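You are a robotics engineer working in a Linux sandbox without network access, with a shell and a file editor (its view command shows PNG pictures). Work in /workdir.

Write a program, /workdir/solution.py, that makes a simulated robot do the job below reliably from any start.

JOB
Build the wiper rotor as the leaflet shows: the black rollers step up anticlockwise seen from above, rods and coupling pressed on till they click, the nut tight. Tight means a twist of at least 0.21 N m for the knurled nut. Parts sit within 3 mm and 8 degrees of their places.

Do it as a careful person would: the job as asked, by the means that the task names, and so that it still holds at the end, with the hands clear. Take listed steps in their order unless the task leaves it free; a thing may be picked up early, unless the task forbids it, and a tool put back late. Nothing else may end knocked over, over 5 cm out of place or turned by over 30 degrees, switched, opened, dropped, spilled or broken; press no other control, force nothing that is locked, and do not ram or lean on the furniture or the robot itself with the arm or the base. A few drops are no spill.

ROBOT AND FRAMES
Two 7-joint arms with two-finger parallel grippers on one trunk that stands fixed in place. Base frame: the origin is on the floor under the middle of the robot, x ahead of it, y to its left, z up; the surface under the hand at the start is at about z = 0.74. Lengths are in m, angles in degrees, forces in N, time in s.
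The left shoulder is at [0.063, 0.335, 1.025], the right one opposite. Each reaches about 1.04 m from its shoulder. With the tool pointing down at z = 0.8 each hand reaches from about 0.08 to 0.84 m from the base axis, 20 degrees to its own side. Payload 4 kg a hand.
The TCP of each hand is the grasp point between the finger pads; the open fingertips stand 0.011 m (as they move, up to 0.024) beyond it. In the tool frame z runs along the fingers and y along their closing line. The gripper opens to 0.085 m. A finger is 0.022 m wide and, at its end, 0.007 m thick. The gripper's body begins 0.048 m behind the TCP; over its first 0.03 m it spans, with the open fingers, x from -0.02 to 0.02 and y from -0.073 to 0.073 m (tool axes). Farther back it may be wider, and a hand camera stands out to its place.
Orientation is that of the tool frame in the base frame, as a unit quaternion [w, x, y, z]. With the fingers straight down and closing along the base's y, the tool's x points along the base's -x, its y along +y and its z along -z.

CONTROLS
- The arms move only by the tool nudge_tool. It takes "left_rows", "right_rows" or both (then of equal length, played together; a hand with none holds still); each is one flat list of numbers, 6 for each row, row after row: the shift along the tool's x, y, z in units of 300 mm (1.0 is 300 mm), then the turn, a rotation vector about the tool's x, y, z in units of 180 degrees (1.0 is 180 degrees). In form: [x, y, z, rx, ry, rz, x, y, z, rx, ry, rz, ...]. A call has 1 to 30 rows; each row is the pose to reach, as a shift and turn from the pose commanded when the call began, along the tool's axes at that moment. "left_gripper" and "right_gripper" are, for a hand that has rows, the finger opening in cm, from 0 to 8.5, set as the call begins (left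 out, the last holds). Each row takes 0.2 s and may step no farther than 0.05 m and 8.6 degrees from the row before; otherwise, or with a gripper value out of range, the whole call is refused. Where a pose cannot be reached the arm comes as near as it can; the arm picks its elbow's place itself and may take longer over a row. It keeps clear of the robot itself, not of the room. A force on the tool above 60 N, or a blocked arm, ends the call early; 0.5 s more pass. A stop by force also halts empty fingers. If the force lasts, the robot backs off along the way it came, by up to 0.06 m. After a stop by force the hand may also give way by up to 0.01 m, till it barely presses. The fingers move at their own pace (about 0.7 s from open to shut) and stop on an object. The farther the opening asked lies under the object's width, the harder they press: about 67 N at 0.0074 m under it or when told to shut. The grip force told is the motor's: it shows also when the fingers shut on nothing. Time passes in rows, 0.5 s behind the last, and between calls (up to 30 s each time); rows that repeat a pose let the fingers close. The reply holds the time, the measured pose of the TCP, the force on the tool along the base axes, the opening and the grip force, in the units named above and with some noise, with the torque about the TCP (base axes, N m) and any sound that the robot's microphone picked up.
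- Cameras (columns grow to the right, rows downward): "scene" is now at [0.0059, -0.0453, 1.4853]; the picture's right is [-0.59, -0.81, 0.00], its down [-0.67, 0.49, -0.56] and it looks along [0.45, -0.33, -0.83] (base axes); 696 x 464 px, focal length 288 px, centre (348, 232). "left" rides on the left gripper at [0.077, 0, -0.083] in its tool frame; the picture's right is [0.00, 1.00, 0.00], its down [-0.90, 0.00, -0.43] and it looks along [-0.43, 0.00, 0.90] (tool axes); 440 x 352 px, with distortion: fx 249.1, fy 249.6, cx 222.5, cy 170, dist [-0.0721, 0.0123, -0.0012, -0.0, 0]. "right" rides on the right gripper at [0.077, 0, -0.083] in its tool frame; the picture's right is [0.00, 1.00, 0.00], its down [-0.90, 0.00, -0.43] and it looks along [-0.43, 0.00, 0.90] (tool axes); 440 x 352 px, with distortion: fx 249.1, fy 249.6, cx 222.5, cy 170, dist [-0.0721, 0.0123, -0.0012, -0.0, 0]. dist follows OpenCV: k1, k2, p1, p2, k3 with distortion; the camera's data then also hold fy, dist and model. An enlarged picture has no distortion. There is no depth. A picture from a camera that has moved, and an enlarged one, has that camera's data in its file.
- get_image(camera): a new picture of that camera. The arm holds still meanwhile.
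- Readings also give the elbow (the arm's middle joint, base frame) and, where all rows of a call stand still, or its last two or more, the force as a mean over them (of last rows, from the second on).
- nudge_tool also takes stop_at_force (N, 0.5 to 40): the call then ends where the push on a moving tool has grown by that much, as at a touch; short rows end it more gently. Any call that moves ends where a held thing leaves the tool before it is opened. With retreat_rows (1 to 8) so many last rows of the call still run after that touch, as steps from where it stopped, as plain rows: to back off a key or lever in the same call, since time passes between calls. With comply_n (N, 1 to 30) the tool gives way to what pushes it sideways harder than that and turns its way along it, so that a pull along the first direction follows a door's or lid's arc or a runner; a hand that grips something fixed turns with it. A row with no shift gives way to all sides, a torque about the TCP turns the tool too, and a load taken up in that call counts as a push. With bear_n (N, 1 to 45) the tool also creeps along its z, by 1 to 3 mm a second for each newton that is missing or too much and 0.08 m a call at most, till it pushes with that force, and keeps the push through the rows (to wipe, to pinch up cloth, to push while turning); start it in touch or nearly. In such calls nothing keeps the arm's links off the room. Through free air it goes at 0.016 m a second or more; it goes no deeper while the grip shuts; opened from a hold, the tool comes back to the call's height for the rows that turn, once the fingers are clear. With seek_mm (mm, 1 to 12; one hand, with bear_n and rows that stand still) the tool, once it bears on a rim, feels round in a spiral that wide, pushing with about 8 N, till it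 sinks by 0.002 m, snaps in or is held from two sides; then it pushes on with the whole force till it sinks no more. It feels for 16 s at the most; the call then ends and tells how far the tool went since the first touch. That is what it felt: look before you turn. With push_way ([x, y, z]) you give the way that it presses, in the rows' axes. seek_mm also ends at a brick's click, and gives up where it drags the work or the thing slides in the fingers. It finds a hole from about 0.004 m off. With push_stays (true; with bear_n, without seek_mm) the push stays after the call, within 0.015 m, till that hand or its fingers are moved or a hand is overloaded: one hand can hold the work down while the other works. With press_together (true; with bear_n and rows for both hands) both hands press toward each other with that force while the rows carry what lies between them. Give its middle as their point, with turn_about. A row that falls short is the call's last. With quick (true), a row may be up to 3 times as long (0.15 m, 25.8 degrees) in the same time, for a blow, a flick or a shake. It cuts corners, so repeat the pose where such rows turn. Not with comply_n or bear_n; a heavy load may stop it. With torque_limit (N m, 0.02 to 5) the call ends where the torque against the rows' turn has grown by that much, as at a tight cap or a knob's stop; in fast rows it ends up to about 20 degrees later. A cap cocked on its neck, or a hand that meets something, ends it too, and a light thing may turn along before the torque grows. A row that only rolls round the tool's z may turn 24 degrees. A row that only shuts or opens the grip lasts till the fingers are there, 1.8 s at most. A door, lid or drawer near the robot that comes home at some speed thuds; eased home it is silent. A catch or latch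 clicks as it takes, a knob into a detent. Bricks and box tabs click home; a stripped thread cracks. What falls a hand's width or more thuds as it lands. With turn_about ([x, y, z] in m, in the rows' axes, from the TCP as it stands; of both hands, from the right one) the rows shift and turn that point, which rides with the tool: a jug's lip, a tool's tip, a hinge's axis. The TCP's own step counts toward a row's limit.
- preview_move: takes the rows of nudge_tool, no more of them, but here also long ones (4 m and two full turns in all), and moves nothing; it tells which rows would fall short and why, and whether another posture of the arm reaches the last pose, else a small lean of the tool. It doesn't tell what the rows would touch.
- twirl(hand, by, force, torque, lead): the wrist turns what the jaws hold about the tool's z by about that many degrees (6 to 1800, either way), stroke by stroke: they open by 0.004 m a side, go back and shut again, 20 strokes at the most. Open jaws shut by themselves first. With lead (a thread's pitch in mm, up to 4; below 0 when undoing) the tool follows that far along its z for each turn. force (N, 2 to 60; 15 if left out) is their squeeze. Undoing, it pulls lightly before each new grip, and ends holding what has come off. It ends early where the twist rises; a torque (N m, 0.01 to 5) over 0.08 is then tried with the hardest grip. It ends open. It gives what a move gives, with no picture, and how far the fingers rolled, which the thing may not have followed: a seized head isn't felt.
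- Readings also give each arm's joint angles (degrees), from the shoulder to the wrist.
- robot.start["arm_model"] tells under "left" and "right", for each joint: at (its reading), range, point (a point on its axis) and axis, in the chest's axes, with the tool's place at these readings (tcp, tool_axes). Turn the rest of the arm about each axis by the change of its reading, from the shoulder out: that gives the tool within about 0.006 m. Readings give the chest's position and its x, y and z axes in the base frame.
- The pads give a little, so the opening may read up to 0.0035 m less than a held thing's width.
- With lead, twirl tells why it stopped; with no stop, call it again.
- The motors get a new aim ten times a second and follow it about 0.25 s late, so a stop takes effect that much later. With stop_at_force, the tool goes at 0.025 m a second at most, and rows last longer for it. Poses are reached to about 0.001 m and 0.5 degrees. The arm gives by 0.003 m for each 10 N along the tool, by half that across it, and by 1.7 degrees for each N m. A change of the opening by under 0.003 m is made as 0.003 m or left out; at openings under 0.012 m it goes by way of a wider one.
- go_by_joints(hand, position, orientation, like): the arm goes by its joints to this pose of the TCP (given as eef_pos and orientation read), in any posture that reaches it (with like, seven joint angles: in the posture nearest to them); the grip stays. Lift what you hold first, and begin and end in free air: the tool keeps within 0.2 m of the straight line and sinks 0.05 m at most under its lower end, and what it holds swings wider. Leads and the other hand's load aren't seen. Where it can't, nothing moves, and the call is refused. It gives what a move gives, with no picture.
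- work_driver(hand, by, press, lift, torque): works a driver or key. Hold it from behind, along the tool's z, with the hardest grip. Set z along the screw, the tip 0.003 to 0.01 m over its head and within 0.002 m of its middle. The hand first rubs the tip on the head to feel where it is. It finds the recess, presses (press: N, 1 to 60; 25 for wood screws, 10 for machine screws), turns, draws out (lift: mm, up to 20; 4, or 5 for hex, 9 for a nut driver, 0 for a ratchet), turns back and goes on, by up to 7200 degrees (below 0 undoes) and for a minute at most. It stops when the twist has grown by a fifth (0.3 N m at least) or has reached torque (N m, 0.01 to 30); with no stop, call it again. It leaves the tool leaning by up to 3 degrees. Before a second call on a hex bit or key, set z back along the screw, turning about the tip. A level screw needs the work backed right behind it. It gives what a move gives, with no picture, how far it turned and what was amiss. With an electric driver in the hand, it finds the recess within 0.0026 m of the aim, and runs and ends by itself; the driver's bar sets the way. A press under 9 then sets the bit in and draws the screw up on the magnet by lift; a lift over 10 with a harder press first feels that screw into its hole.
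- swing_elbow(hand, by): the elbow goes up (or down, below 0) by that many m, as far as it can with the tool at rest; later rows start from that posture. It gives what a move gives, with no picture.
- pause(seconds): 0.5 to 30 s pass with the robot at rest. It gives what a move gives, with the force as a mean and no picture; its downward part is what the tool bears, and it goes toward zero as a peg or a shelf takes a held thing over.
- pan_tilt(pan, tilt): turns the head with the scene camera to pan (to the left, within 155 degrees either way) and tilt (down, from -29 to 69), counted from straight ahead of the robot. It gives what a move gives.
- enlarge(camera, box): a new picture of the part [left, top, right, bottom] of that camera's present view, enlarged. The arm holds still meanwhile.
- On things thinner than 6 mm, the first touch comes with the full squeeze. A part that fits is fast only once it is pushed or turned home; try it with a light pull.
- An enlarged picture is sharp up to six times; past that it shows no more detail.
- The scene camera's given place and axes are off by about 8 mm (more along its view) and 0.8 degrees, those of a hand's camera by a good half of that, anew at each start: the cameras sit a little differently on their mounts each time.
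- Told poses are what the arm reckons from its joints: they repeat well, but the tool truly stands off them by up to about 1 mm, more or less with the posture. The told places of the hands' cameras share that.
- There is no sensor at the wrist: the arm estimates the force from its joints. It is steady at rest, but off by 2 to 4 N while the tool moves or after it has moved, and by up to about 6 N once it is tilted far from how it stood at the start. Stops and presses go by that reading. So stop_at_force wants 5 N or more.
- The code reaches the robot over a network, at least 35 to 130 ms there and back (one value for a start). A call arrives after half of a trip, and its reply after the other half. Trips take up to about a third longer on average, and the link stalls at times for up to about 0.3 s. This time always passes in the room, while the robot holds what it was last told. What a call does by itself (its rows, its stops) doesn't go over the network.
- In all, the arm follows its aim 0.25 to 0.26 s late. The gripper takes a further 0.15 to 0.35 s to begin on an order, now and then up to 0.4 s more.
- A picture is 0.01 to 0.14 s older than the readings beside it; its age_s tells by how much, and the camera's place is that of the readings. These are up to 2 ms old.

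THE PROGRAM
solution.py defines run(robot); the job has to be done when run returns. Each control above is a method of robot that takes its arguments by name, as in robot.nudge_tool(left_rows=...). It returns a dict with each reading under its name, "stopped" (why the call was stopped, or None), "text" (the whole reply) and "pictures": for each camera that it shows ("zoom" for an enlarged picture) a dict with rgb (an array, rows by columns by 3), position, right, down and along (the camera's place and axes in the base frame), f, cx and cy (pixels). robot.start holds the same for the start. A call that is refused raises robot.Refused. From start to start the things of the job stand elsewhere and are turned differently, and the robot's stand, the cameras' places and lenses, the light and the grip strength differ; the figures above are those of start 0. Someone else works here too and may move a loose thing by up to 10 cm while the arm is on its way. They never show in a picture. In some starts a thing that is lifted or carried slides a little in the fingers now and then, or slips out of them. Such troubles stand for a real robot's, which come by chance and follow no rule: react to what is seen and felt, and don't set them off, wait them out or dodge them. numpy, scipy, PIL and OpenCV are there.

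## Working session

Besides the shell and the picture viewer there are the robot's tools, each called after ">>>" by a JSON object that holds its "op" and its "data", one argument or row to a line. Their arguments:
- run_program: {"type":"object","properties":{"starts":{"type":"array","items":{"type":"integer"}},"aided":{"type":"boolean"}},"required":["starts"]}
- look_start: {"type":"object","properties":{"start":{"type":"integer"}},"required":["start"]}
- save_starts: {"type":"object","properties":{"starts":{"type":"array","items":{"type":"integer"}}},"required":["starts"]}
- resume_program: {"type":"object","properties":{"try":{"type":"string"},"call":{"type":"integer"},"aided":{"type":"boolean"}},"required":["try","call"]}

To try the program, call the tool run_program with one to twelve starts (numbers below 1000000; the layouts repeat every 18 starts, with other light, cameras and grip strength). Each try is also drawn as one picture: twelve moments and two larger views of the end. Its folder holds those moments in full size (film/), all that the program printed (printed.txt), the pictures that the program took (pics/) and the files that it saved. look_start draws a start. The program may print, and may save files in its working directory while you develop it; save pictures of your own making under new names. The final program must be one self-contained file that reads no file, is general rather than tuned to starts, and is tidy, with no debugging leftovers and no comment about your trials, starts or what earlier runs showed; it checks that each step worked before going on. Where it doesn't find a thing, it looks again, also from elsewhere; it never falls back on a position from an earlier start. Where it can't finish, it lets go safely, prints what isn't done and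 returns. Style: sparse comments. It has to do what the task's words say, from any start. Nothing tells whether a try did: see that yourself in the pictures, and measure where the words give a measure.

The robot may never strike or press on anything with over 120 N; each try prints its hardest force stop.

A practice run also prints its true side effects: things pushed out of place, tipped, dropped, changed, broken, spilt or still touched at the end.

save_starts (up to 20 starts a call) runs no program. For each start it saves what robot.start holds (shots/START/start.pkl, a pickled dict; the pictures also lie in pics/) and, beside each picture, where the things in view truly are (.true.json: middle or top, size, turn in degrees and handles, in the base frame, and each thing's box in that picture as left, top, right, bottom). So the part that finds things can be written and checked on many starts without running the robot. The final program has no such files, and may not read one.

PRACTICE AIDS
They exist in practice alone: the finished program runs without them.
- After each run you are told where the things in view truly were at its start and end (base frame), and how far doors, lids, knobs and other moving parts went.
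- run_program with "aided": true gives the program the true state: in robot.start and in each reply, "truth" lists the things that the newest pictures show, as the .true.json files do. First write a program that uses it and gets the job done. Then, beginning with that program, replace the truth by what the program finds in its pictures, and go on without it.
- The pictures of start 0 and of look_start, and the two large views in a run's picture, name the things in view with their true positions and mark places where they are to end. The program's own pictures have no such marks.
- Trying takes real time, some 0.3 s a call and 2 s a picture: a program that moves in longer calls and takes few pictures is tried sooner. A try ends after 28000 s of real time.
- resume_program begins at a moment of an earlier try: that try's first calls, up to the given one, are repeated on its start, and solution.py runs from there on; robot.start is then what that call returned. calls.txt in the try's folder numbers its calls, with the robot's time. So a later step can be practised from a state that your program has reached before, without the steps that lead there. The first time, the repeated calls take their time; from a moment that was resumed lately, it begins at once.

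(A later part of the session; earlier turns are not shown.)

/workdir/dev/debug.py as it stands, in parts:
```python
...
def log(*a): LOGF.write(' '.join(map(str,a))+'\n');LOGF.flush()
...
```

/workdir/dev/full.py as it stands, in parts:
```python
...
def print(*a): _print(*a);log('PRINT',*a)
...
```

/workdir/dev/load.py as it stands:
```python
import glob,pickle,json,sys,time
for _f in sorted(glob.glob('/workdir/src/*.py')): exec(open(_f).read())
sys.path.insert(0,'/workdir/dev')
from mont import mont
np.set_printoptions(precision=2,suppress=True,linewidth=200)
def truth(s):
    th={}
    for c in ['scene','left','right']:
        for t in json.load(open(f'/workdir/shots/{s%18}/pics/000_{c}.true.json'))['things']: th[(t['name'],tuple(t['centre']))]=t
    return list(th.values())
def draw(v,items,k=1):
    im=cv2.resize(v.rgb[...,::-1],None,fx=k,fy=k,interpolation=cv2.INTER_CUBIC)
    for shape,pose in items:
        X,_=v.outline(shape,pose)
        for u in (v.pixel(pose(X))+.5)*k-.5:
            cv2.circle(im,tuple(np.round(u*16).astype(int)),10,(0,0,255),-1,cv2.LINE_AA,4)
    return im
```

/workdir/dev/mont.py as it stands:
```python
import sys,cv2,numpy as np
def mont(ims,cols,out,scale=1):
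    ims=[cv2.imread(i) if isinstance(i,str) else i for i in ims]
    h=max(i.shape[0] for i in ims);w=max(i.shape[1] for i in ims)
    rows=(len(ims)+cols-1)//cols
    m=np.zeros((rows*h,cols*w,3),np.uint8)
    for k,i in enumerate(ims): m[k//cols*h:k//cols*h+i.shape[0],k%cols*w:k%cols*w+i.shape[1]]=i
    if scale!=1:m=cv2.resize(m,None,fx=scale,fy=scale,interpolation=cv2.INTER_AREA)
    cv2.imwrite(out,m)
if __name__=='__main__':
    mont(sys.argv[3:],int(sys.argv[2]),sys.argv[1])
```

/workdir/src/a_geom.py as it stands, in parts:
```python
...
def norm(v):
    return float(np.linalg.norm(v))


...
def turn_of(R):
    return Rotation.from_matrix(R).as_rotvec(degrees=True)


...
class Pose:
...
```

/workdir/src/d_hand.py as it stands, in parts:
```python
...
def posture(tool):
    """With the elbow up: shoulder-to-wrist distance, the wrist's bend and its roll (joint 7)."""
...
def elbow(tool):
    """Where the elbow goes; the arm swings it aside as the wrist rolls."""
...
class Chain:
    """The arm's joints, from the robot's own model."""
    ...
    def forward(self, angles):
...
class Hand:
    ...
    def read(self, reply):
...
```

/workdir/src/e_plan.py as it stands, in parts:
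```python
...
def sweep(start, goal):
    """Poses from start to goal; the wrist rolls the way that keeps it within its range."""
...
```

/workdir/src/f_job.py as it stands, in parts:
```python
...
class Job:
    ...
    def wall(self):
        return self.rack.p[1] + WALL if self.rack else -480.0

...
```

```bash
cd /workdir && grep -h "blocked" runs/014_start{0,1,15}/calls.txt | head -5 | cut -c1-600; head -c 600 runs/014_start0/calls.txt; cat > /tmp/a.py <<'E'
exec(open('/workdir/dev/load.py').read())
np.set_printoptions(precision=0)
for s,rng in ((0,list(range(0,18))+list(range(66,76))),(15,range(0,16)),):
    J=np.load(f'runs/014_start{s}/joints.npy');print(s,len(J))
    for i in rng:
        r=J[i];T=Pose(r[:3],r[3:12].reshape(3,3));print(i,r[:3],'q',r[12:19],'el',r[19:22],'mod',elbow(T),np.array(posture(T)))
E
python /tmp/a.py
```

```text
1 3.3 s nudge_tool
2 11.0 s go_by_joints
3 12.6 s nudge_tool
4 12.6 s enlarge
5 12.7 s enlarge
6 14.6 s nudge_tool
7 14.7 s enlarge
8 14.8 s enlarge
9 16.6 s nudge_tool
10 16.6 s enlarge
11 16.7 s enlarge
12 24.2 s nudge_tool
13 24.3 s enlarge
14 29.4 s nudge_tool
15 29.5 s enlarge
16 33.2 s nudge_tool
17 33.2 s enlarge
18 34.8 s nudge_tool
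19 41.4 s nudge_tool
20 42.1 s nudge_tool
21 42.2 s enlarge
22 47.5 s nudge_tool
23 47.5 s enlarge
24 51.0 s nudge_tool
25 51.0 s enlarge
26 53.3 s nudge_tool
27 53.4 s enlarge
28 56.2 s nudge_tool
29 56.3 s enlarge
30 65.1 s nudge_tool
31 65.1 s enlarge
320 65
0 [ 460. -400. 1081.] q [  33.   18.   60.   86.  -16.   84. -153.] el [ 179. -262. 1423.] mod [ 301. -140. 1313.] [ 547.   82. -170.    0.]
1 [ 430. -170. 1120.] q [ 29.   6.   5.  87.   1.  79. -14.] el [ 103. -312. 1443.] mod [  92. -285. 1442.] [540.  79. -15.   2.]
2 [ 320. -170. 1120.] q [ 34.  -6.  -2.  99.   5.  80. -36.] el [  26. -360. 1443.] mod [ -13. -294. 1438.] [483.  80. -37.   5.]
3 [ 470. -171. 1119.] q [ 23.  12.  -0.  80.   3.  81. -24.] el [ 141. -302. 1437.] mod [ 126. -258. 1434.] [566.  81. -24.   3.]
4 [ 620. -170. 1120.] q [ 18.  33.   2.  48.   1.  92. -16.] el [ 282. -265. 1377.] mod [ 278. -244. 1375.] [675.  92. -17.   2.]
5 [ 413. -390.  967.] q [  27.   18.   28.  106.   11.   66. -117.] el [ 183. -273. 1423.] mod [ 221.  -88. 1329.] [ 457.   68. -126.   20.]
6 [ 366. -392.  962.] q [ 37. -15.  39. 142.  32.  26. -35.] el [ -21. -400. 1432.] mod [ -10. -314. 1440.] [268.  21.  -1.   0.]
7 [ 478. -346.  958.] q [140. -37. 116.  95.  36.  79.   7.] el [ 259. -480. 1365.] mod [ 238. -391. 1401.] [511.  69.  35.   5.]
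8 [ 462. -362.  966.] q [130. -31. 114. 101.  31.  70.   4.] el [ 208. -484. 1388.] mod [ 195. -400. 1417.] [483.  64.  31.   2.]
9 [ 413. -389.  966.] q [ 151.  -21.  139.  106.   32.   72. -136.] el [ 197. -386. 1419.] mod [ 220.  -90. 1332.] [ 456.   68. -125.   19.]
10 [ 413. -389.  966.] q [ 151.  -21.  139.  106.   32.   73. -137.] el [ 198. -386. 1419.] mod [ 221.  -90. 1331.] [ 457.   68. -126.   19.]
11 [ 367. -393.  962.] q [156.  10. 176. 141. -13.  22.  20.] el [  -2. -282. 1439.] mod [  -9. -316. 1440.] [269.  21.   0.   0.]
12 [ 477. -346.  958.] q [152. -28. 141.  95.  22.  72.  21.] el [ 237. -404. 1399.] mod [ 236. -390. 1403.] [509.  69.  34.   5.]
13 [ 432. -398.  966.] q [130. -10. 142. 115.   3.  48.  20.] el [ 117. -372. 1440.] mod [ 114. -397. 1437.] [412.  49.  25.   5.]
14 [ 413. -404.  966.] q [137.  -4. 143. 121.  16.  44. -45.] el [  93. -338. 1445.] mod [ 113. -234. 1431.] [379.  44. -46.  13.]
15 [ 627. -354.  924.] q [155. -46. 139.  72.  29.  73. -16.] el [ 338. -439. 1322.] mod [ 334. -344. 1344.] [605.  69.   2.   0.]
16 [ 625. -356.  904.] q [154. -46. 139.  74.  30.  70. -16.] el [ 340. -446. 1318.] mod [ 336. -348. 1342.] [594.  66.   3.   0.]
17 [ 626. -356.  867.] q [155. -49. 141.  76.  32.  66. -17.] el [ 353. -445. 1305.] mod [ 351. -346. 1328.] [586.  61.   2.   0.]Traceback (most recent call last):
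  File "/tmp/a.py", line 6, in <module>
    r=J[i];T=Pose(r[:3],r[3:12].reshape(3,3));print(i,r[:3],'q',r[12:19],'el',r[19:22],'mod',elbow(T),np.array(posture(T)))
      ~^^^
IndexError: index 66 is out of bounds for axis 0 with size 65
```

View /workdir/runs/014_start15/film.png

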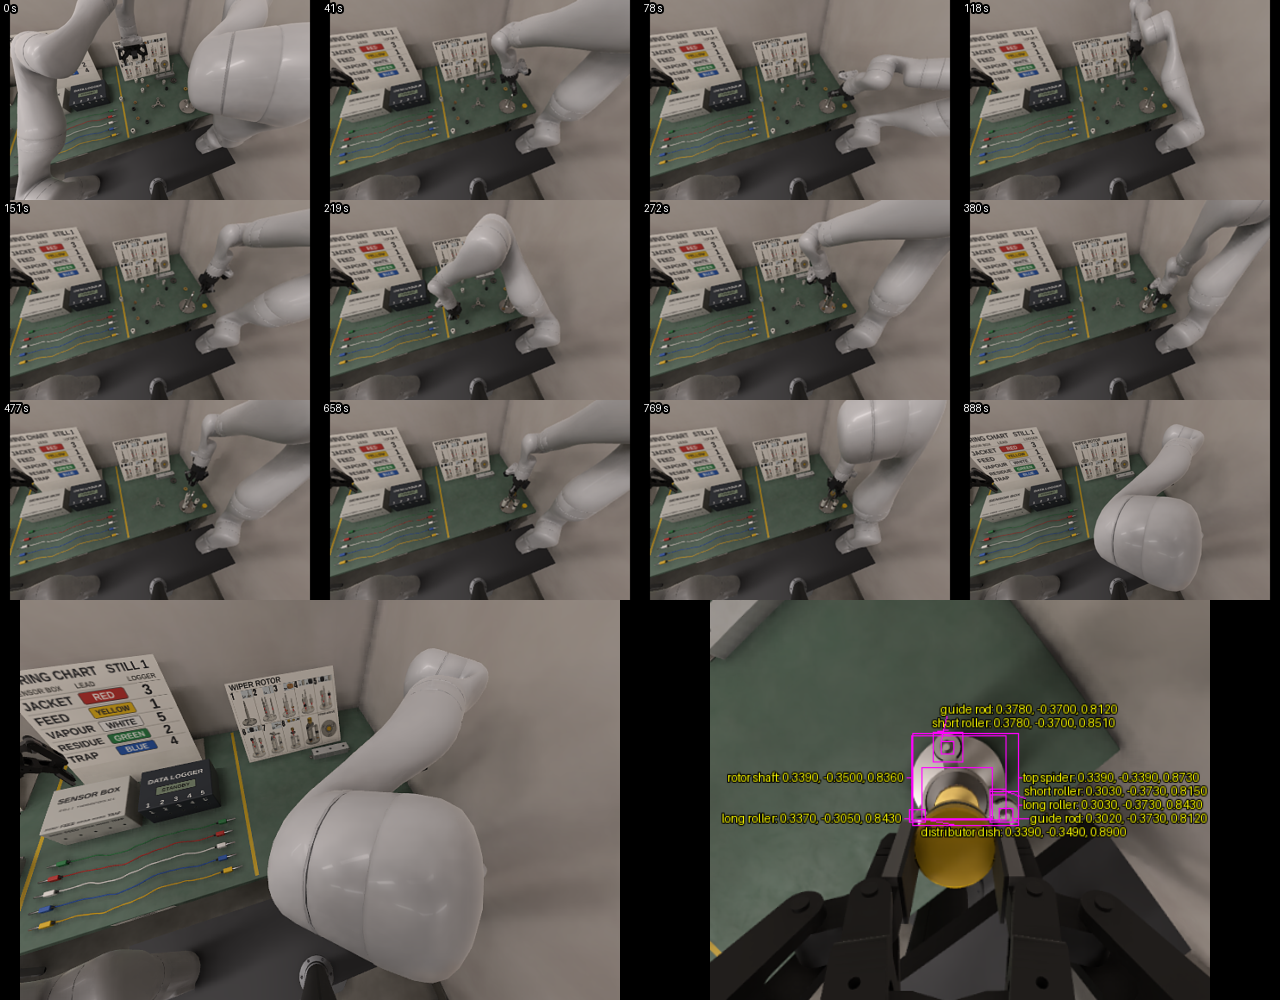

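```bash
cd /workdir && cat > dev/ik.py <<'E'
exec(open('/workdir/dev/load.py').read())
np.set_printoptions(precision=1)
def data(run):
    J=np.load(f'/workdir/runs/{run}/joints.npy');L=[l for l in open(f'/workdir/runs/{run}/log.txt') if ' t=' in l]
    L=[L[0]]+L[3:]   # drop the left hand's lines
    return J,L
def chain(s): return Chain(pickle.load(open(f'/workdir/shots/{s%18}/start.pkl','rb')),'right')
def jac(C,q):
    T,P,A=C.forward(q);return T,np.vstack([np.cross(A,T.p-P).T/1000,A.T])
def null(C,q):
    n=np.linalg.svd(jac(C,q)[1])[2][-1];return n
if __name__=='__main__':
  for s in (15,8,14):
    J,L=data(f'014_start{s}');C=chain(s);print(len(J),len(L))
    k=0
    for i in range(1,len(J)):
        if L[i].startswith('play<screw') or L[i].startswith('play<regrip'):
            k+=1
            if k<7 or k>33:
                q0,q1=J[i-1,12:19],J[i,12:19];print(L[i][:12],q0,'->',q1-q0,'n',null(C,(q0+q1)/2).round(2).tolist(),'dot %.1f'%(null(C,(q0+q1)/2)@(q1-q0)))
E
python dev/ik.py | cut -c1-200
```

```text
424 424
play<regrip< [ 61.5   9.4  75.3 126.1 -11.6  51.7  -7.8] -> [-36.6  -4.7 -43.5  -0.9   8.5  -0.9  62.4] n [0.62, 0.08, 0.74, 0.01, -0.15, 0.02, 0.21] dot -43.5
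play<screw<t [ 25.1   4.7  31.8 125.2  -3.   50.8  54.5] -> [  38.1   36.1   75.4    0.8  -37.6   22.4 -135.6] n [0.35, 0.31, 0.65, 0.01, -0.31, 0.18, 0.48] dot 23.8
play<regrip< [ 63.2  40.9 107.2 126.1 -40.6  73.3 -81.1] -> [-36.3 -35.7 -73.6  -0.5  37.4 -23.5 135.5] n [0.34, 0.32, 0.64, 0.01, -0.32, 0.19, 0.49] dot -20.5
play<screw<t [ 26.9   5.2  33.6 125.6  -3.3  50.   54.4] -> [  35.7   36.7   73.5    0.8  -38.2   23.5 -134.7] n [0.33, 0.32, 0.64, 0.01, -0.32, 0.19, 0.49] dot 21.0
play<regrip< [ 62.6  41.8 107.2 126.4 -41.4  73.5 -80.3] -> [-35.3 -36.4 -72.9  -0.7  37.4 -23.9 135.3] n [0.33, 0.32, 0.64, 0.01, -0.32, 0.19, 0.49] dot -19.5
play<screw<t [ 27.3   5.4  34.3 125.6  -4.1  49.7  55.2] -> [  35.1   37.7   73.5    0.9  -38.4   24.7 -134.1] n [0.32, 0.33, 0.63, 0.01, -0.32, 0.2, 0.5] dot 20.8
play<screw<t [ 64.3  20.9  87.8 127.2 -25.5  54.8 -21.5] -> [ 0.5  2.8  3.1  0.2 -3.1  1.6 -8.1] n [0.07, 0.42, 0.45, 0.0, -0.43, 0.27, 0.6] dot -0.4
play<regrip< [ 65.5  23.5  91.2 127.6 -28.5  56.3 -29.9] -> [ -5.4 -11.1 -15.1  -1.   12.7  -4.7  31.9] n [0.19, 0.37, 0.54, 0.0, -0.42, 0.2, 0.57] dot -1.3
play<screw<t [ 60.2  12.5  76.3 126.6 -15.8  51.7   1.6] -> [ 0.5  2.9  3.5  0.2 -4.   0.7 -6.4] n [0.33, 0.3, 0.62, 0.0, -0.38, 0.14, 0.51] dot 1.6
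play<screw<t [ 60.8  15.5  79.9 126.8 -19.9  52.5  -5.1] -> [ 0.8  2.4  2.9  0.1 -2.8  1.  -8.1] n [0.24, 0.34, 0.57, 0.0, -0.41, 0.19, 0.55] dot -0.4
play<screw<t [ 61.5  17.9  82.8 126.9 -22.7  53.5 -13.2] -> [ 0.9  3.   3.7  0.3 -3.6  1.5 -6.9] n [0.17, 0.38, 0.52, 0.0, -0.42, 0.23, 0.57] dot 1.1
play<screw<t [ 62.4  20.9  86.5 127.2 -26.3  54.9 -20.1] -> [ 0.7  3.   3.   0.3 -3.1  1.4 -8.3] n [0.09, 0.41, 0.47, 0.0, -0.43, 0.28, 0.58] dot -0.4
377 377
play<regrip< [ 12.7  49.9 -12.3  50.7   7.3  74.6  23.3] -> [ -4.5   9.1 -26.4 -12.7  25.2  14.8 104.3] n [0.21, -0.11, 0.71, 0.02, -0.6, -0.09, 0.26] dot -10.8
play<screw<t [  8.3  59.1 -38.6  37.9  32.5  89.6 127.6] -> [  24.    -0.7   86.1    2.7  -71.5    1.6 -252.8] n [0.22, -0.01, 0.73, 0.02, -0.6, 0.01, 0.25] dot 48.2
play<regrip< [  32.4   58.5   47.5   40.9  -39.    90.9 -125.1] -> [-24.5   1.7 -89.5  -3.9  74.5  -0.1 252.1] n [0.22, -0.01, 0.73, 0.02, -0.6, 0.01, 0.25] dot -53.0
play<screw<t [  7.9  60.1 -41.9  37.   35.5  91.  127.1] -> [  25.3   -0.4   94.5    3.1  -78.9    1.9 -250.4] n [0.21, -0.0, 0.73, 0.02, -0.6, 0.02, 0.25] dot 60.2
play<regrip< [  33.3   59.7   52.6   40.2  -43.3   92.9 -123.3] -> [ -26.9    1.7 -100.7   -2.5   84.2   -1.7  248.3] n [0.21, -0.01, 0.73, 0.02, -0.6, 0.01, 0.25] dot -67.8
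play<screw<t [  6.5  61.4 -48.1  37.7  40.9  91.3 124.9] -> [  24.6   -3.5   90.5    3.1  -75.8   -1.7 -251.4] n [0.21, -0.03, 0.73, 0.02, -0.6, -0.01, 0.25] dot 54.3
321 321
play<regrip< [ 30.7  24.3 -11.2  97.7   5.5  58.5 -29.7] -> [-32.1  16.5 -56.3  -0.9  34.5  11.7 132.9] n [0.39, -0.2, 0.68, 0.01, -0.41, -0.14, 0.39] dot -18.2
play<screw<t [ -1.3  40.8 -67.5  96.7  40.   70.3 103.2] -> [  87.7   14.1  161.8    3.5  -94.8   17.2 -190.3] n [0.44, 0.06, 0.69, 0.02, -0.35, 0.06, 0.45] dot 100.5
play<regrip< [ 86.4  54.8  94.3 100.2 -54.8  87.5 -87.2] -> [ -84.   -18.7 -152.    -3.2   87.7  -22.   197.1] n [0.43, 0.08, 0.69, 0.02, -0.36, 0.08, 0.43] dot -90.9
play<screw<t [  2.4  36.1 -57.6  97.   32.8  65.8 109.9] -> [  83.9   15.7  147.6    3.2  -84.8   17.9 -199.1] n [0.44, 0.07, 0.69, 0.02, -0.36, 0.07, 0.43] dot 87.1
play<regrip< [ 86.3  51.8  90.  100.2 -52.1  83.6 -89.2] -> [ -84.3  -15.  -149.    -3.3   85.9  -17.6  198. ] n [0.44, 0.06, 0.69, 0.02, -0.37, 0.07, 0.43] dot -88.5
play<screw<t [  2.   36.7 -58.9  96.9  33.8  66.3 108.8] -> [ 36.6 -12.7  58.9   1.4 -34.1  -8.7 -48.7] n [0.44, -0.15, 0.69, 0.02, -0.4, -0.1, 0.38] dot 54.6
```

```bash
cd /workdir && cat > /tmp/a.py <<'E'
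exec(open('/workdir/dev/ik.py').read().split("if __name__")[0])
np.set_printoptions(precision=0)
def follow(C,q,poses):
    q=q.copy()
    for a,b in zip(poses,poses[1:]):
        n=1+int(max(norm(b.p-a.p)/8,norm(turn_of(a.R.T@b.R))/3))
        d=np.r_[(b.p-a.p)/1000,np.radians(turn_of(b.R@a.R.T))]/n
        for _ in range(n):
            h=np.degrees(np.linalg.pinv(jac(C,q)[1])@d);q+=np.degrees(np.linalg.pinv(jac(C,q+h/2)[1])@d)
    return q
for s in (8,14,15):
    J,L=data(f'014_start{s}');C=chain(s);k=0
    for i in range(1,len(J)):
        if L[i].startswith('play<travel') and 'hand)' not in L[i]:
            a,b=[Pose(r[:3],r[3:12].reshape(3,3)) for r in J[i-1:i+1]];z=max(a.p[2],b.p[2])
            if norm(b.p-a.p)<30: continue
            k+=1
            if k%3: continue
            P=[a]+[Pose((p.p[0],p.p[1],z),p.R) for p in sweep(a,b)]+[b]
            q0,q1=J[i-1,12:19],J[i,12:19];q=follow(C,q0,P);n=null(C,q1);n*=np.sign(n[2])
            print(s,L[i][12:20],q0,q1,'res %.0f of %.0f'%(n@(q1-q),norm(q1-q)),'el',J[i,19:21])
E
python /tmp/a.py
```

```text
8 survey t [ 24.  12.  -0.  80.   4.  81. -24.] [ 18.  33.   2.  47.   2.  92. -17.] res 0 of 0 el [ 282. -263.]
8 calibrat [ 11.  62.   3.  21.  -8.  90. -41.] [15. 29. -5. 91.  5. 32. -4.] res 1 of 1 el [ 258. -283.]
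8 pick t=4 [  5.  65. -30.  17.   8. 103. 102.] [11. 56. -3. 39.  3. 73. -3.] res 2 of 2 el [ 404. -269.]
8 line_up  [ 4. 54. -6. 45.  4. 68.  2.] [ 26.  38.   6.  67.   5.  67. -48.] res 0 of 0 el [ 297. -221.]
8 pick t=1 [ 19.  55.   4.  43.   1.  77. -43.] [ 38.  52.  -8.  74.  10.  49. -20.] res 1 of 1 el [ 321. -130.]
8 line_up  [ 37.  63. -10.  49.  10.  63.  -5.] [  7.  44. -20.  58.  10.  76.  42.] res -2 of 2 el [ 348. -299.]
8 pick t=1 [ 17.  62.   6.  30.  -6.  89. -59.] [32. 60. -2. 58. 20. 81. 40.] res 6 of 6 el [ 371. -141.]
8 line_up  [ 25.  66. -10.  41.   9.  74.  19.] [ 13.  46. -12.  51.   9.  83.  22.] res -3 of 3 el [ 357. -265.]
8 pick t=2 [ -6.  57. -33.  43.   3.  78.  74.] [31. 66. -5. 39.  6. 58. -5.] res 4 of 4 el [ 390. -136.]
8 line_up  [ 38.  53. -16.  74.  15.  55.  -6.] [ 12.  47. -15.  51.  11.  84.  22.] res 1 of 1 el [ 359. -271.]
8 pick t=3 [ 20.  56.   6.  40.   1.  80. -52.] [ 35.  65. -11.  40.  11.  57.  -2.] res -2 of 2 el [ 377. -116.]
8 line_up  [-13.  28.  -4. 125.   4.  26.  -4.] [ 12.  47. -15.  51.  11.  83.   0.] res -1 of 1 el [ 360. -270.]
8 line_up  [ 42.  31.  10. 122.   2.  27. -96.] [ 19.  54.   5.  34.  -0.  87. -42.] res 1 of 1 el [ 386. -222.]
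8 pick t=4 [ 23.  49.   5.  47.   0.  80. -39.] [ 21.  38.  -6. 105.   8.  31. -12.] res -2 of 2 el [ 303. -242.]
8 line_up  [ 5. 46. -4. 87.  4. 41.  0.] [ 13.  49. -12.  44.   7.  82.  23.] res 0 of 0 el [ 368. -264.]
8 inspect  [ 16.  49. -11.  43.  11.  83. -30.] [  4.  42. -12.  58.  10.  76. -20.] res 1 of 1 el [ 339. -317.]
8 line_up  [  5.  42. -10.  58.   9.  76. -20.] [ 17.  48.  -8.  45.  10.  82. -29.] res 1 of 1 el [ 362. -243.]
8 inspect  [ 18.  48.  -6.  45.   8.  81. -29.] [  7.  41.  -7.  59.   7.  74. -19.] res 1 of 1 el [ 332. -304.]
8 line_up  [ 10.  30.  -3.  83.  12.  47. -25.] [ 24.  37.  -1.  72.  15.  53. -37.] res 1 of 1 el [ 292. -233.]
14 survey t [ 21.  12.  -2.  79.   4.  81. -24.] [ 18.  33.   2.  48.   1.  91. -16.] res 3 of 3 el [ 281. -265.]
14 calibrat [ 26.  34.  -4.  77.  -4.  76. -38.] [ 26.   2. -13. 131.   0.  20.   0.] res -0 of 0 el [  71. -331.]
14 pick t=4 [ -1.  32. -40.  90.   1.  69. 103.] [16. 43.  3. 66. -2. 71. -3.] res 2 of 2 el [ 335. -257.]
14 line_up  [23. 32. -7. 77.  4. 71. 23.] [34. 27. -9. 86.  4. 67.  9.] res -0 of 0 el [ 219. -230.]
14 pick t=9 [ 22.  25. -29. 105.  14.  53.  87.] [ 7. 40.  8. 72. -6. 69.  3.] res -3 of 3 el [ 329. -303.]
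14 line_up  [35. 54. -6. 70.  5. 62. -2.] [ 37.  31.  -2.  80.  -2.  75. -25.] res -0 of 0 el [ 235. -205.]
14 pick t=1 [ 39.  22.  -6. 106.   3.  52. -33.] [ 41.  58. -12.  60.  11.  63.  -3.] res 0 of 0 el [331. -99.]
14 line_up  [ 58.  69. -14.  41.  19.  95.  11.] [ 35.  48. -10.  53.   3. 104.  -9.] res 1 of 1 el [ 318. -158.]
14 pick t=2 [ 38.  23.  -6. 106.   3.  52. -33.] [ 40.  27. -14. 122.  12.  32. -13.] res -1 of 1 el [ 208. -211.]
14 line_up  [ 46.  37. -14. 107.  12.  43.  -6.] [ 36.  30.  -5.  80.   0.  74. -26.] res -1 of 1 el [ 236. -211.]
14 pick t=2 [ 38.  22.  -7. 107.   4.  51. -33.] [24. 46. -8. 80.  7. 54. -3.] res 1 of 1 el [ 340. -213.]
14 line_up  [ 48.  39. -15. 103.  14.  40. -12.] [ 34.  27.  -9.  86.   4.  67. -20.] res -0 of 0 el [ 220. -229.]
14 line_up  [ 10.  33.  -2. 115.   2.  32.  -4.] [ 33.  18. -13. 100.   4.  62. -23.] res -0 of 0 el [ 174. -263.]
14 line_up  [ 36.  67. -10.  39.  10.  74.  -3.] [ 14.  23. -26.  96.  10.  64.  51.] res 1 of 1 el [ 216. -297.]
14 pick t=4 [ 32.  37. -16.  74.  10.  88.  -1.] [ -6.  36.  -2. 110.   1.  34.   3.] res -3 of 3 el [ 304. -359.]
14 line_up  [ 19.  37.  -4. 109.   4.  35. -26.] [ 30.  21. -12.  93.   5.  66. -29.] res 0 of 0 el [ 194. -258.]
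14 inspect  [ 23.  34. -31.  77.  17.  86.  -2.] [ 14.  39. -28.  68.  20.  90.  12.] res 1 of 1 el [ 316. -272.]
14 line_up  [ 14.  38. -28.  69.  20.  89.  12.] [ 23.  32. -26.  78.  11.  84. -16.] res 1 of 1 el [ 269. -250.]
14 inspect  [ 24.  32. -28.  79.  15.  84.  -0.] [ 14.  37. -26.  70.  18.  87.  13.] res 1 of 1 el [ 305. -273.]
14 line_up  [ 11.  32. -21.  78.  11.  83.  -0.] [ 24.  31. -23.  80.   9.  81. -14.] res 1 of 1 el [ 257. -248.]
15 survey t [ 21.  13.  -3.  79.   4.  82. -24.] [ 18.  33.   2.  48.   1.  92. -16.] res 4 of 4 el [ 281. -265.]
15 calibrat [ 50. -26.  32. 144.  33.  42. -44.] [142. -30. 110. 107.  32.  74.   4.] res 1 of 1 el [ 231. -447.]
15 calibrat [ 59. -24.  32. 144.  41.  46. -65.] [  46.   11.   34.  116.   13.   65. -123.] res -0 of 1 el [ 121. -276.]
15 calibrat [  37.   10.   22.  116.   16.   65. -126.] [ 54. -27.  33. 144.  37.  43. -49.] res 3 of 4 el [ -48. -487.]
15 calibrat [ 50. -27.  31. 144.  35.  42. -46.] [140. -30. 109. 107.  32.  74.   4.] res 3 of 3 el [ 229. -451.]
15 line_up  [  8.  56.  29.  45. -22.  90.  13.] [ 26.   0.  14. 122.   7.  60.  68.] res -2 of 2 el [  65. -334.]
15 pick t=1 [ 43.   7.  62. 132.  -8.  44. -74.] [ 19.  50.  26.  54. -20.  80.  12.] res 4 of 4 el [ 368. -228.]
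15 line_up  [ 15.  64.  24.  60. -49.  83. -44.] [36. 27. 13. 95. 13. 85. 34.] res 2 of 2 el [ 222. -221.]
15 line_up  [52. 42.  3. 97. -3. 47.  3.] [ 14.   1.  22. 121.   5.  62.  48.] res -4 of 4 el [  74. -333.]
15 line_up  [41. 51.  5. 76. -4. 59.  5.] [ 14.  12.  24. 109.  -6.  66.  -5.] res -2 of 2 el [ 147. -314.]
15 pick t=2 [ 26.  19.   4. 118.  16.  63.  30.] [ 14.  49.  13.  75. -10.  64.  10.] res 1 of 1 el [ 369. -257.]
15 pick t=3 [34. 59.  5. 52.  6. 90. 26.] [36. 66.  4. 40. 10. 94. 35.] res -0 of 0 el [ 373. -106.]
15 line_up  [59. 41. -4. 98.  3. 48. -4.] [ 21.   1.  11. 121.   6.  61.  59.] res -1 of 1 el [  70. -332.]
15 pick t=3 [ 22.   5.  39. 132.  -6.  44.  52.] [ 32.  60.  29.  52. -26.  73.  12.] res 0 of 0 el [ 375. -139.]
15 line_up  [ 32.  67.  25.  39. -23.  77.  14.] [ 53.  -2.  48. 124.   2.  58. -44.] res 1 of 1 el [  59. -344.]
15 line_up  [ 55.  61.  33.  57. -31.  70.  14.] [ 93.  11. 110. 122. -12.  62. -58.] res -17 of 58 el [  69. -241.]
15 line_up  [ 60.  47.  28.  90. -27.  49.  18.] [ 46.  11.  60. 115. -11.  60.   1.] res 1 of 1 el [ 125. -275.]
15 pick t=5 [ 49.   1.  56. 123.  -1.  56.  24.] [ 22.  53.  43.  86. -40.  58.  32.] res -0 of 0 el [ 376. -212.]
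15 line_up  [ 18.  43.  43. 109. -42.  44.  39.] [ 70.  -3.  74. 120.   3.  60. -26.] res 9 of 9 el [  64. -348.]
15 line_up  [ 34.  58.  78. 130. -52.  53. -64.] [114.  25. 130. 132. -15.  49. -14.] res -1 of 1 el [  -1. -159.]
15 inspect  [103.  31. 131. 132. -29.  54.  15.] [103.  22. 156. 136. -21.  50.  36.] res -1 of 1 el [  42. -169.]
15 line_up  [102.  28. 155. 137. -20.  53.  25.] [125.  14. 155. 132. -24.  52.  64.] res -1 of 1 el [  16. -236.]
15 inspect  [105.  30. 132. 132. -27.  53.  12.] [106.  22. 157. 136. -20.  50.  34.] res 0 of 0 el [  34. -173.]
15 line_up  [131.  30. 146. 136. -32.  58.  52.] [ 95.  39. 129. 131. -33.  60.  10.] res 1 of 1 el [ 52. -60.]
```

```bash
cd /workdir
for s in 1 4 8 14 15; do echo "--- $s"; grep "^==\|see_held\|PRINT\|heard" runs/014_start$s/log.txt | awk '/^== coupling/{exit} /^==/{printf "\n%s %s %s:",$2,$3,$NF;next} /see_held/{sub(/.* d /,""); gsub(/ +/," "); printf " %s |",$0;next} /PRINT/{sub(/.*:/,"");printf " !%s",$0;next} {printf " <%s>",$NF}' | cut -c1-230 | awk -v s=$s 's==1||s==4||NR<5'; echo; done
```

```text
--- 1

calibrating the 3:
guide rod 10: [ 0.2 0.1 -0.1] [-0.1 0.1 0. ] sup 0.94 0.96 0.93 | <snap>
guide rod 11: [0.3 0.2 0.5] [-0. -0.1 -0. ] sup 0.92 0.92 0.93 | ! the guide rod did not click [-0. 0. -0.3] [ 0. 0.2 -0. ] sup 0.94 0.92 1.00 | [-0.1 0. -0.5] [ 0. 0.1 -0. ] sup 0.94 0.92 1.00 | [0.1 0.1 1. ] [-0.2 -0.4 -0. ] sup
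guide rod 14: [-1.6 0.3 0.5] [ 0.1 1. -0. ] sup 0.83 1.00 1.00 | <snap>
thrust ring 15: ! the fingers did not close on the thrust ring [-0.2 -0.2 0.1] [ 0.1 0.3 -0. ] sup 0.94 0.93 0.96 |
thrust ring 26: [ 0.2 0.1 -0. ] [-0.1 -0.3 -0. ] sup 0.99 1.00 0.96 |
thrust ring 27: <thud> ! the move was cut short <thud> ! the move was cut short ! the move was cut short ! the hand fell short of its goal ! the hand fell short of its goal ! the hand fell short of its goal ! the hand fell short o

--- 4

calibrating the 2: ! the rotor is not where it was
guide rod 10: [ 0.2 -0.3 1.4] [-0.1 -0.2 -0. ] sup 0.97 0.92 1.00 | <snap>
guide rod 11: [ 0.4 -0. 0.1] [ 0. -0.3 0. ] sup 0.96 1.00 1.00 | <snap>
guide rod 12: [0.1 0.6 2. ] [-0.3 -0.7 -0. ] sup 0.87 1.00 0.93 | <snap>
thrust ring 12: <thud> ! the move was cut short [ 0.2 0.2 -0.7] [-0.4 2.3 0. ] sup 0.95 0.93 1.00 |
thrust ring 21: [-0. 0.4 0.2] [-0. -0.5 -0. ] sup 0.94 0.89 1.00 |
thrust ring 22: [-0.1 0.4 0.6] [-0.1 0.1 -0. ] sup 1.00 1.00 1.00 |
black roller 24: ! the black roller has left the fingers [ 0.3 0.4 -0.5] [-0.2 -0.2 -0. ] sup 0.97 1.00 0.93 1.00 |
white roller 32: [0.6 0.3 0.1] [-0.1 -0.3 -0. ] sup 0.88 0.85 0.80 1.00 |
white roller 34: [ 0.3 0.3 -0. ] [-0.2 -0.3 -0. ] sup 0.89 0.90 0.77 1.00 |
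white roller 35: [ 0.6 0.4 -0.1] [-0.1 -0.3 -0. ] sup 0.90 0.98 0.80 1.00 |
black roller 36: [ 0.9 0.4 -0.3] [-0.1 -0.8 -0. ] sup 0.88 0.83 0.83 0.93 |
white roller 37: [0.3 0.4 0.2] [-0.1 -0.4 -0. ] sup 0.88 0.94 0.80 0.93 |
white roller 38: [0.5 0.3 0.1] [-0.1 -0.4 -0. ] sup 0.93 0.94 0.93 0.96 |
white roller 39: [ 0.4 0.3 -0. ] [-0.2 -0.3 -0. ] sup 0.93 0.89 0.90 1.00 |
black roller 39: <thud> ! the move was cut short [0.2 0.4 0.4] [-0.1 -0.5 -0. ] sup 0.98 1.00 0.97 1.00 |
top spider 47: [-0.4 0. 0. ] [-0. -0. -0.1] sup 0.94 0.96 1.00 1.00 1.00 |
distributor dish 49: [-0.4 0.4 -0.1] [-0.1 0.1 0. ] sup 0.93 0.95 0.90 0.92 1.00 |
knurled nut 50: [-0. 0.4 0.5] [-0.1 0. 0. ] sup 1.00 1.00 1.00 | !PRINT the nut holds 0.13 N m !PRINT the nut holds 0.00 N m !PRINT the nut holds -0.01 N m

--- 8

calibrating the 3:
guide rod 9: [0.3 0.2 1.6] [-0.5 -0.2 -0. ] sup 0.93 0.96 0.85 | <snap>
guide rod 10: [0.5 0.2 1.2] [-0.2 -0.2 -0. ] sup 0.95 0.96 0.92 | <snap>

--- 14

calibrating the 2:
guide rod 7: [0.1 0.2 0.3] [0. 0.1 0. ] sup 0.65 0.92 0.93 | [0. 0.2 0.7] [ 0.1 -0.1 0. ] sup 0.84 1.00 0.73 | [-0. 0.2 0.5] [ 0.1 -0.2 0. ] sup 0.84 1.00 0.73 | [-0.3 0.2 1.6] [ 0.1 -0.6 0. ] sup 0.82 1.00 0.73 | [ 0.3 0.2 -1.2] 
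guide rod 8: [0.2 0.2 0.6] [ 0. -0.2 0. ] sup 0.91 1.00 0.93 | <snap>

--- 15

calibrating the 3: ! the pictures of the rotor do not agree ! the move was cut short ! the move was cut short ! the move was cut short ! the move was cut short ! the move was cut short
guide rod 10: [ 1.1 0.3 -0.2] [ 0.2 -0.5 0. ] sup 0.82 0.92 1.00 | <snap>
guide rod 11: [ 1.2 0.4 -0.9] [-0.1 -0.3 -0. ] sup 0.93 1.00 1.00 | <snap>
```

```bash
cd /workdir && for s in 4 15 8 14; do echo "--- $s"; sed -n '/== knurled/,/== coupling/p' runs/014_start$s/log.txt | grep "gap\|play<screw\|  twist\|PRINT\|check" | sed 's/ w [0-9.]* g / g/;s/play<screw<tighten//;s/(right hand)://' | cut -c1-110 | awk '/twist \[/{sub(/twist /,"");printf "%s",$0;next}{printf "\n%s",$0}' | tail -n +2 | awk -v s=$s 's==4||s==15||/PRINT|torque|yaw/' | cut -c1-170| tail -42; done
```

```text
--- 4
  gap 11.2
 t=569.7 [ 628.2 -275.7  934.8] F [-0.1 -1.2  3.3] g39 
 t=579.8 [ 628.8 -274.6  934.5] F [-0.9 -0.7 -0.2] g39 4  the torque grew by the amount asked; the com
 t=591.2 [ 628.9 -274.8  933.4] F [-0.1  1.6  2.5] g39 
 t=604.1 [ 629.  -275.2  932.1] F [-1.4 -0.2  2.9] g40 
 t=618.4 [ 628.7 -275.7  931.5] F [0.8 0.  0.1] g39 12  the torque grew by the amount asked; the co
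 t=631.5 [ 628.7 -275.3  929.7] F [ 2.  -1.3 -0.5] g38 13  the torque grew by the amount asked; the co
 t=645.9 [ 628.7 -275.5  928.9] F [-1.7  0.5 -0.4] g39 14  the torque grew by the amount asked; the co
 t=655.5 [ 628.6 -275.1  928.7] F [-0.8 -0.1  0.4] g39 3  the torque grew by the amount asked; the com
 t=663.6 [ 628.7 -275.   927.6] F [-1.8 -1.   2.1] g39 
 t=672.8 [ 628.4 -275.1  927.5] F [ 1.3  0.  -0.6] g39 5  the torque grew by the amount asked; the com  [-0.07, -0.09, -0.09, -0.08, -0.07] yaw -70
 t=684.8 [ 628.5 -275.6  925.5] F [-3.8  0.   9.1] g39   [0.08, 0.09, 0.08] yaw -82
 t=689.9 [ 628.5 -275.5  925.4] F [-4.2 -0.1 12.2] g39   [-0.23, -0.23, -0.23] yaw -94
 t=694.7 [ 628.5 -275.6  925.3] F [-5.  -0.4 13. ] g39   [-0.08, -0.11, -0.1] yaw -106
 t=699.5 [ 628.6 -275.6  925.1] F [-5.6 -0.2 15.8] g38   [0.05, 0.04, 0.04] yaw -118  [0.05, 0.06, 0.03, 0.04, 0.06, 0.04] yaw -118
PRINT the nut holds 0.13 N m  [-0.1, -0.09, -0.1, -0.1, -0.11] yaw -70
 t=722.3 [ 628.2 -275.6  922.4] F [-4.1 -2.2 13.6] g39   [-0.04, -0.04, -0.03] yaw -81
 t=727.1 [ 628.4 -275.4  922.2] F [-4.3 -2.  14.9] g39   [0.02, 0.01, 0.02] yaw -93
 t=732.1 [ 628.5 -275.2  922. ] F [-6.1 -2.9 17.2] g39   [-0.02, -0.04, -0.03] yaw -106
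 t=736.9 [ 628.7 -274.9  921.5] F [-7.1 -2.4 19. ] g39   [-0.1, -0.11, -0.1] yaw -117  [-0.1, -0.09, -0.1, -0.1, -0.1, -0.1] yaw -117
PRINT the nut holds 0.00 N m  [-0.04, -0.03, -0.04, -0.05, -0.06] yaw -69
 t=759.3 [ 627.9 -275.6  920.7] F [-6.1 -0.6 16.3] g39   [-0.01, -0.02, -0.03] yaw -81
 t=764.2 [ 628.4 -275.2  919.8] F [-6.9 -1.4 17.3] g38   [0.1, 0.12, 0.1] yaw -93
 t=769.0 [ 628.6 -275.   919.4] F [-6.3 -0.1 19.8] g38   [-0.03, -0.04, -0.04] yaw -106
 t=773.9 [ 629.1 -274.9  919. ] F [-6.8 -0.7 20.5] g39   [-0.01, -0.01, -0.04] yaw -118  [-0.04, -0.05, -0.06, -0.05, -0.05, -0.06] yaw -118
PRINT the nut holds -0.01 N m
  [82] fit check [ 629.2 -275.5  898.6] d [-0.5 -0.6  0.6] [ 0. -0. -0.] sup 1.00
--- 15
  gap 9.9
 t=550.2 [ 337.4 -351.6  934.3] F [-0.5 -0.5  3.4] g51 
 t=560.5 [ 336.8 -352.   930.7] F [-6.8 -2.4  4.8] g51 
 t=571.0 [ 338.3 -350.2  929.8] F [-7.7  1.   6.3] g51 
 t=582.8 [ 344.  -349.5  931.5] F [6.6 3.1 2.9] g50 
 t=592.6 [ 338.2 -355.2  929.3] F [ 8.5 -2.9  4.9] g51 
 t=601.7 [ 337.4 -351.9  928.1] F [ 1.6 -1.  -0.1] g50 5  the torque grew by the amount asked; the com
 t=610.6 [ 335.4 -348.9  928. ] F [-5.6  2.5  3.5] g50 
 t=622.9 [ 344.3 -355.8  927.3] F [ 6.7 -2.3  1.4] g51 
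 t=631.0 [ 339.1 -350.6  927.3] F [ 0.2 -1.2 -0.8] g51 3  the torque grew by the amount asked; the com
 t=639.8 [ 340.8 -350.1  926.7] F [6.3 3.  3.7] g51 
 t=649.3 [ 339.4 -350.3  925. ] F [6.8 5.1 7.4] g50 
 t=657.9 [ 338.1 -353.2  926.9] F [ 0.6 -1.5 -0.3] g51 4  the torque grew by the amount asked; the com  [-0.04, -0.04, -0.05, -0.04, -0.03] yaw -114
 t=669.1 [ 337.8 -354.1  924.2] F [-6.8 -5.  17.8] g51   [-0.04, -0.05, -0.07] yaw -127
 t=674.0 [ 337.8 -354.2  923.9] F [-8.  -4.  21.8] g50   [-0.19, -0.21, -0.22] yaw -139
 t=678.7 [ 338.  -354.5  922.8] F [-7.8 -4.8 25. ] g51   [0.0, -0.01, 0.01] yaw -150
 t=683.4 [ 337.9 -354.6  920.3] F [-8.9 -6.8 20.6] g51   [-0.09, -0.08, -0.08] yaw -162  [-0.1, -0.11, -0.13, -0.16, -0.14, -0.13] yaw -163
PRINT the nut holds -0.09 N m  [-0.13, -0.14, -0.14, -0.13, -0.12] yaw -115
 t=705.8 [ 338.1 -352.1  924.8] F [-7.2 -5.4 20.8] g51   [-0.1, -0.11, -0.09] yaw -126
 t=710.6 [ 338.3 -352.1  922.8] F [-7.4 -7.4 21.6] g51   [0.01, 0.0, -0.01] yaw -138
 t=715.4 [ 338.4 -352.   922.5] F [-6.2 -7.8 23.4] g51   [-0.01, 0.0, -0.01] yaw -150
 t=720.1 [ 338.5 -351.8  921.7] F [-5.6 -4.3 25.2] g51   [-0.05, -0.04, -0.02] yaw -162  [-0.03, -0.02, -0.01, -0.01, -0.01, -0.01] yaw -162
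PRINT the nut holds 0.12 N m  [-0.23, -0.24, -0.25, -0.26, -0.25] yaw -114
 t=742.3 [ 339.5 -351.1  923.8] F [-5.8 -1.1 26.3] g51   [0.0, 0.0, 0.0] yaw -126
 t=747.0 [ 339.5 -351.2  922.1] F [-5.8 -0.6 26.9] g51   [-0.02, -0.03, -0.03] yaw -138
 t=751.7 [ 339.3 -351.7  920.5] F [-5.6 -3.8 27.7] g51   [-0.03, -0.04, -0.05] yaw -150
 t=756.5 [ 339.1 -351.6  918.9] F [-5.8 -2.9 25.3] g51   [0.03, 0.02, 0.03] yaw -162  [0.02, 0.01, 0.01, 0.01, 0.02, 0.05] yaw -162
PRINT the nut holds 0.27 N m
  [88] fit check [ 338.5 -351.1  898.1] d [ 0.1 -0.1  1.5] [ 0. -0. -0.] sup 0.54
play<travel<check t=774.3 [ 349.9 -351.3 1040.6] F [-0.8 -0.5 -2.3] g0 
  [89] fit check [ 338.5 -349.8  897.1] d [ 1.3 -0.6  0.6] [0. 0. 0.] sup 0.71
--- 8
 t=598.5 [ 683.5 -119.7  924.8] F [ 2.2 -0.3  0. ] g36 20  the torque grew by the amount asked; the co  [0.03, 0.04, 0.05, 0.03, 0.04] yaw -46
 t=609.9 [ 684.4 -119.5  925.1] F [-2.  -1.1  5.8] g37   [0.28, 0.2, 0.16] yaw -58
 t=614.6 [ 684.8 -119.5  923.4] F [ 0.  -0.3  7.2] g37   [-0.04, -0.05, -0.11] yaw -70
 t=619.4 [ 685.2 -119.7  922.4] F [-0.2 -1.1  7.3] g37   [0.26, 0.19, 0.17] yaw -82
 t=624.2 [ 684.9 -119.8  920.9] F [-0.6 -0.5  7.8] g36   [0.28, 0.27, 0.27] yaw -94  [0.24, 0.23, 0.17, 0.14, 0.2, 0.23] yaw -94
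PRINT the nut holds 0.16 N m  [-0.16, -0.16, -0.15, -0.18, -0.22] yaw -46
 t=645.8 [ 684.4 -119.2  925. ] F [ 1.3 -2.4  8.4] g37   [0.27, 0.17, 0.08] yaw -58  [0.06, 0.05, 0.08, 0.09, 0.11, 0.11] yaw -58
PRINT the nut holds 0.26 N m  [-0.05, -0.04, -0.06, -0.08, -0.07] yaw -47
 t=667.9 [ 683.6 -119.7  920.7] F [-0.5 -2.5 13.7] g37   [0.26, 0.26, 0.23] yaw -58
 t=672.7 [ 683.9 -119.5  918.2] F [ 2.  -0.2 11.3] g36   [0.1, 0.12, 0.11] yaw -70
 t=677.5 [ 684.3 -119.5  916.7] F [ 0.9 -1.2 11.4] g37   [0.34, 0.3, 0.3] yaw -82  [0.3, 0.26, 0.27, 0.25, 0.23, 0.22] yaw -82
PRINT the nut holds 0.32 N m
--- 14
 t=480.5 [399.6 -56.6 931.6] F [ 1.1  0.1 -0.3] g62 7  the torque grew by the amount asked; the com
 t=564.4 [399.8 -56.  925.1] F [0.9 0.4 1. ] g62 18  the torque grew by the amount asked; the co  [-0.29, -0.26, -0.28, -0.28, -0.32] yaw -26
 t=575.3 [399.1 -57.3 925.3] F [-1.6 -1.8 11.8] g62   [-0.03, -0.18, -0.2] yaw -38
 t=580.1 [399.4 -56.8 924.7] F [-1.5 -2.7 15. ] g61   [0.3, 0.13, 0.11] yaw -49  [0.16, 0.1, 0.05, 0.11, 0.1, 0.04] yaw -50
PRINT the nut holds 0.38 N m
```

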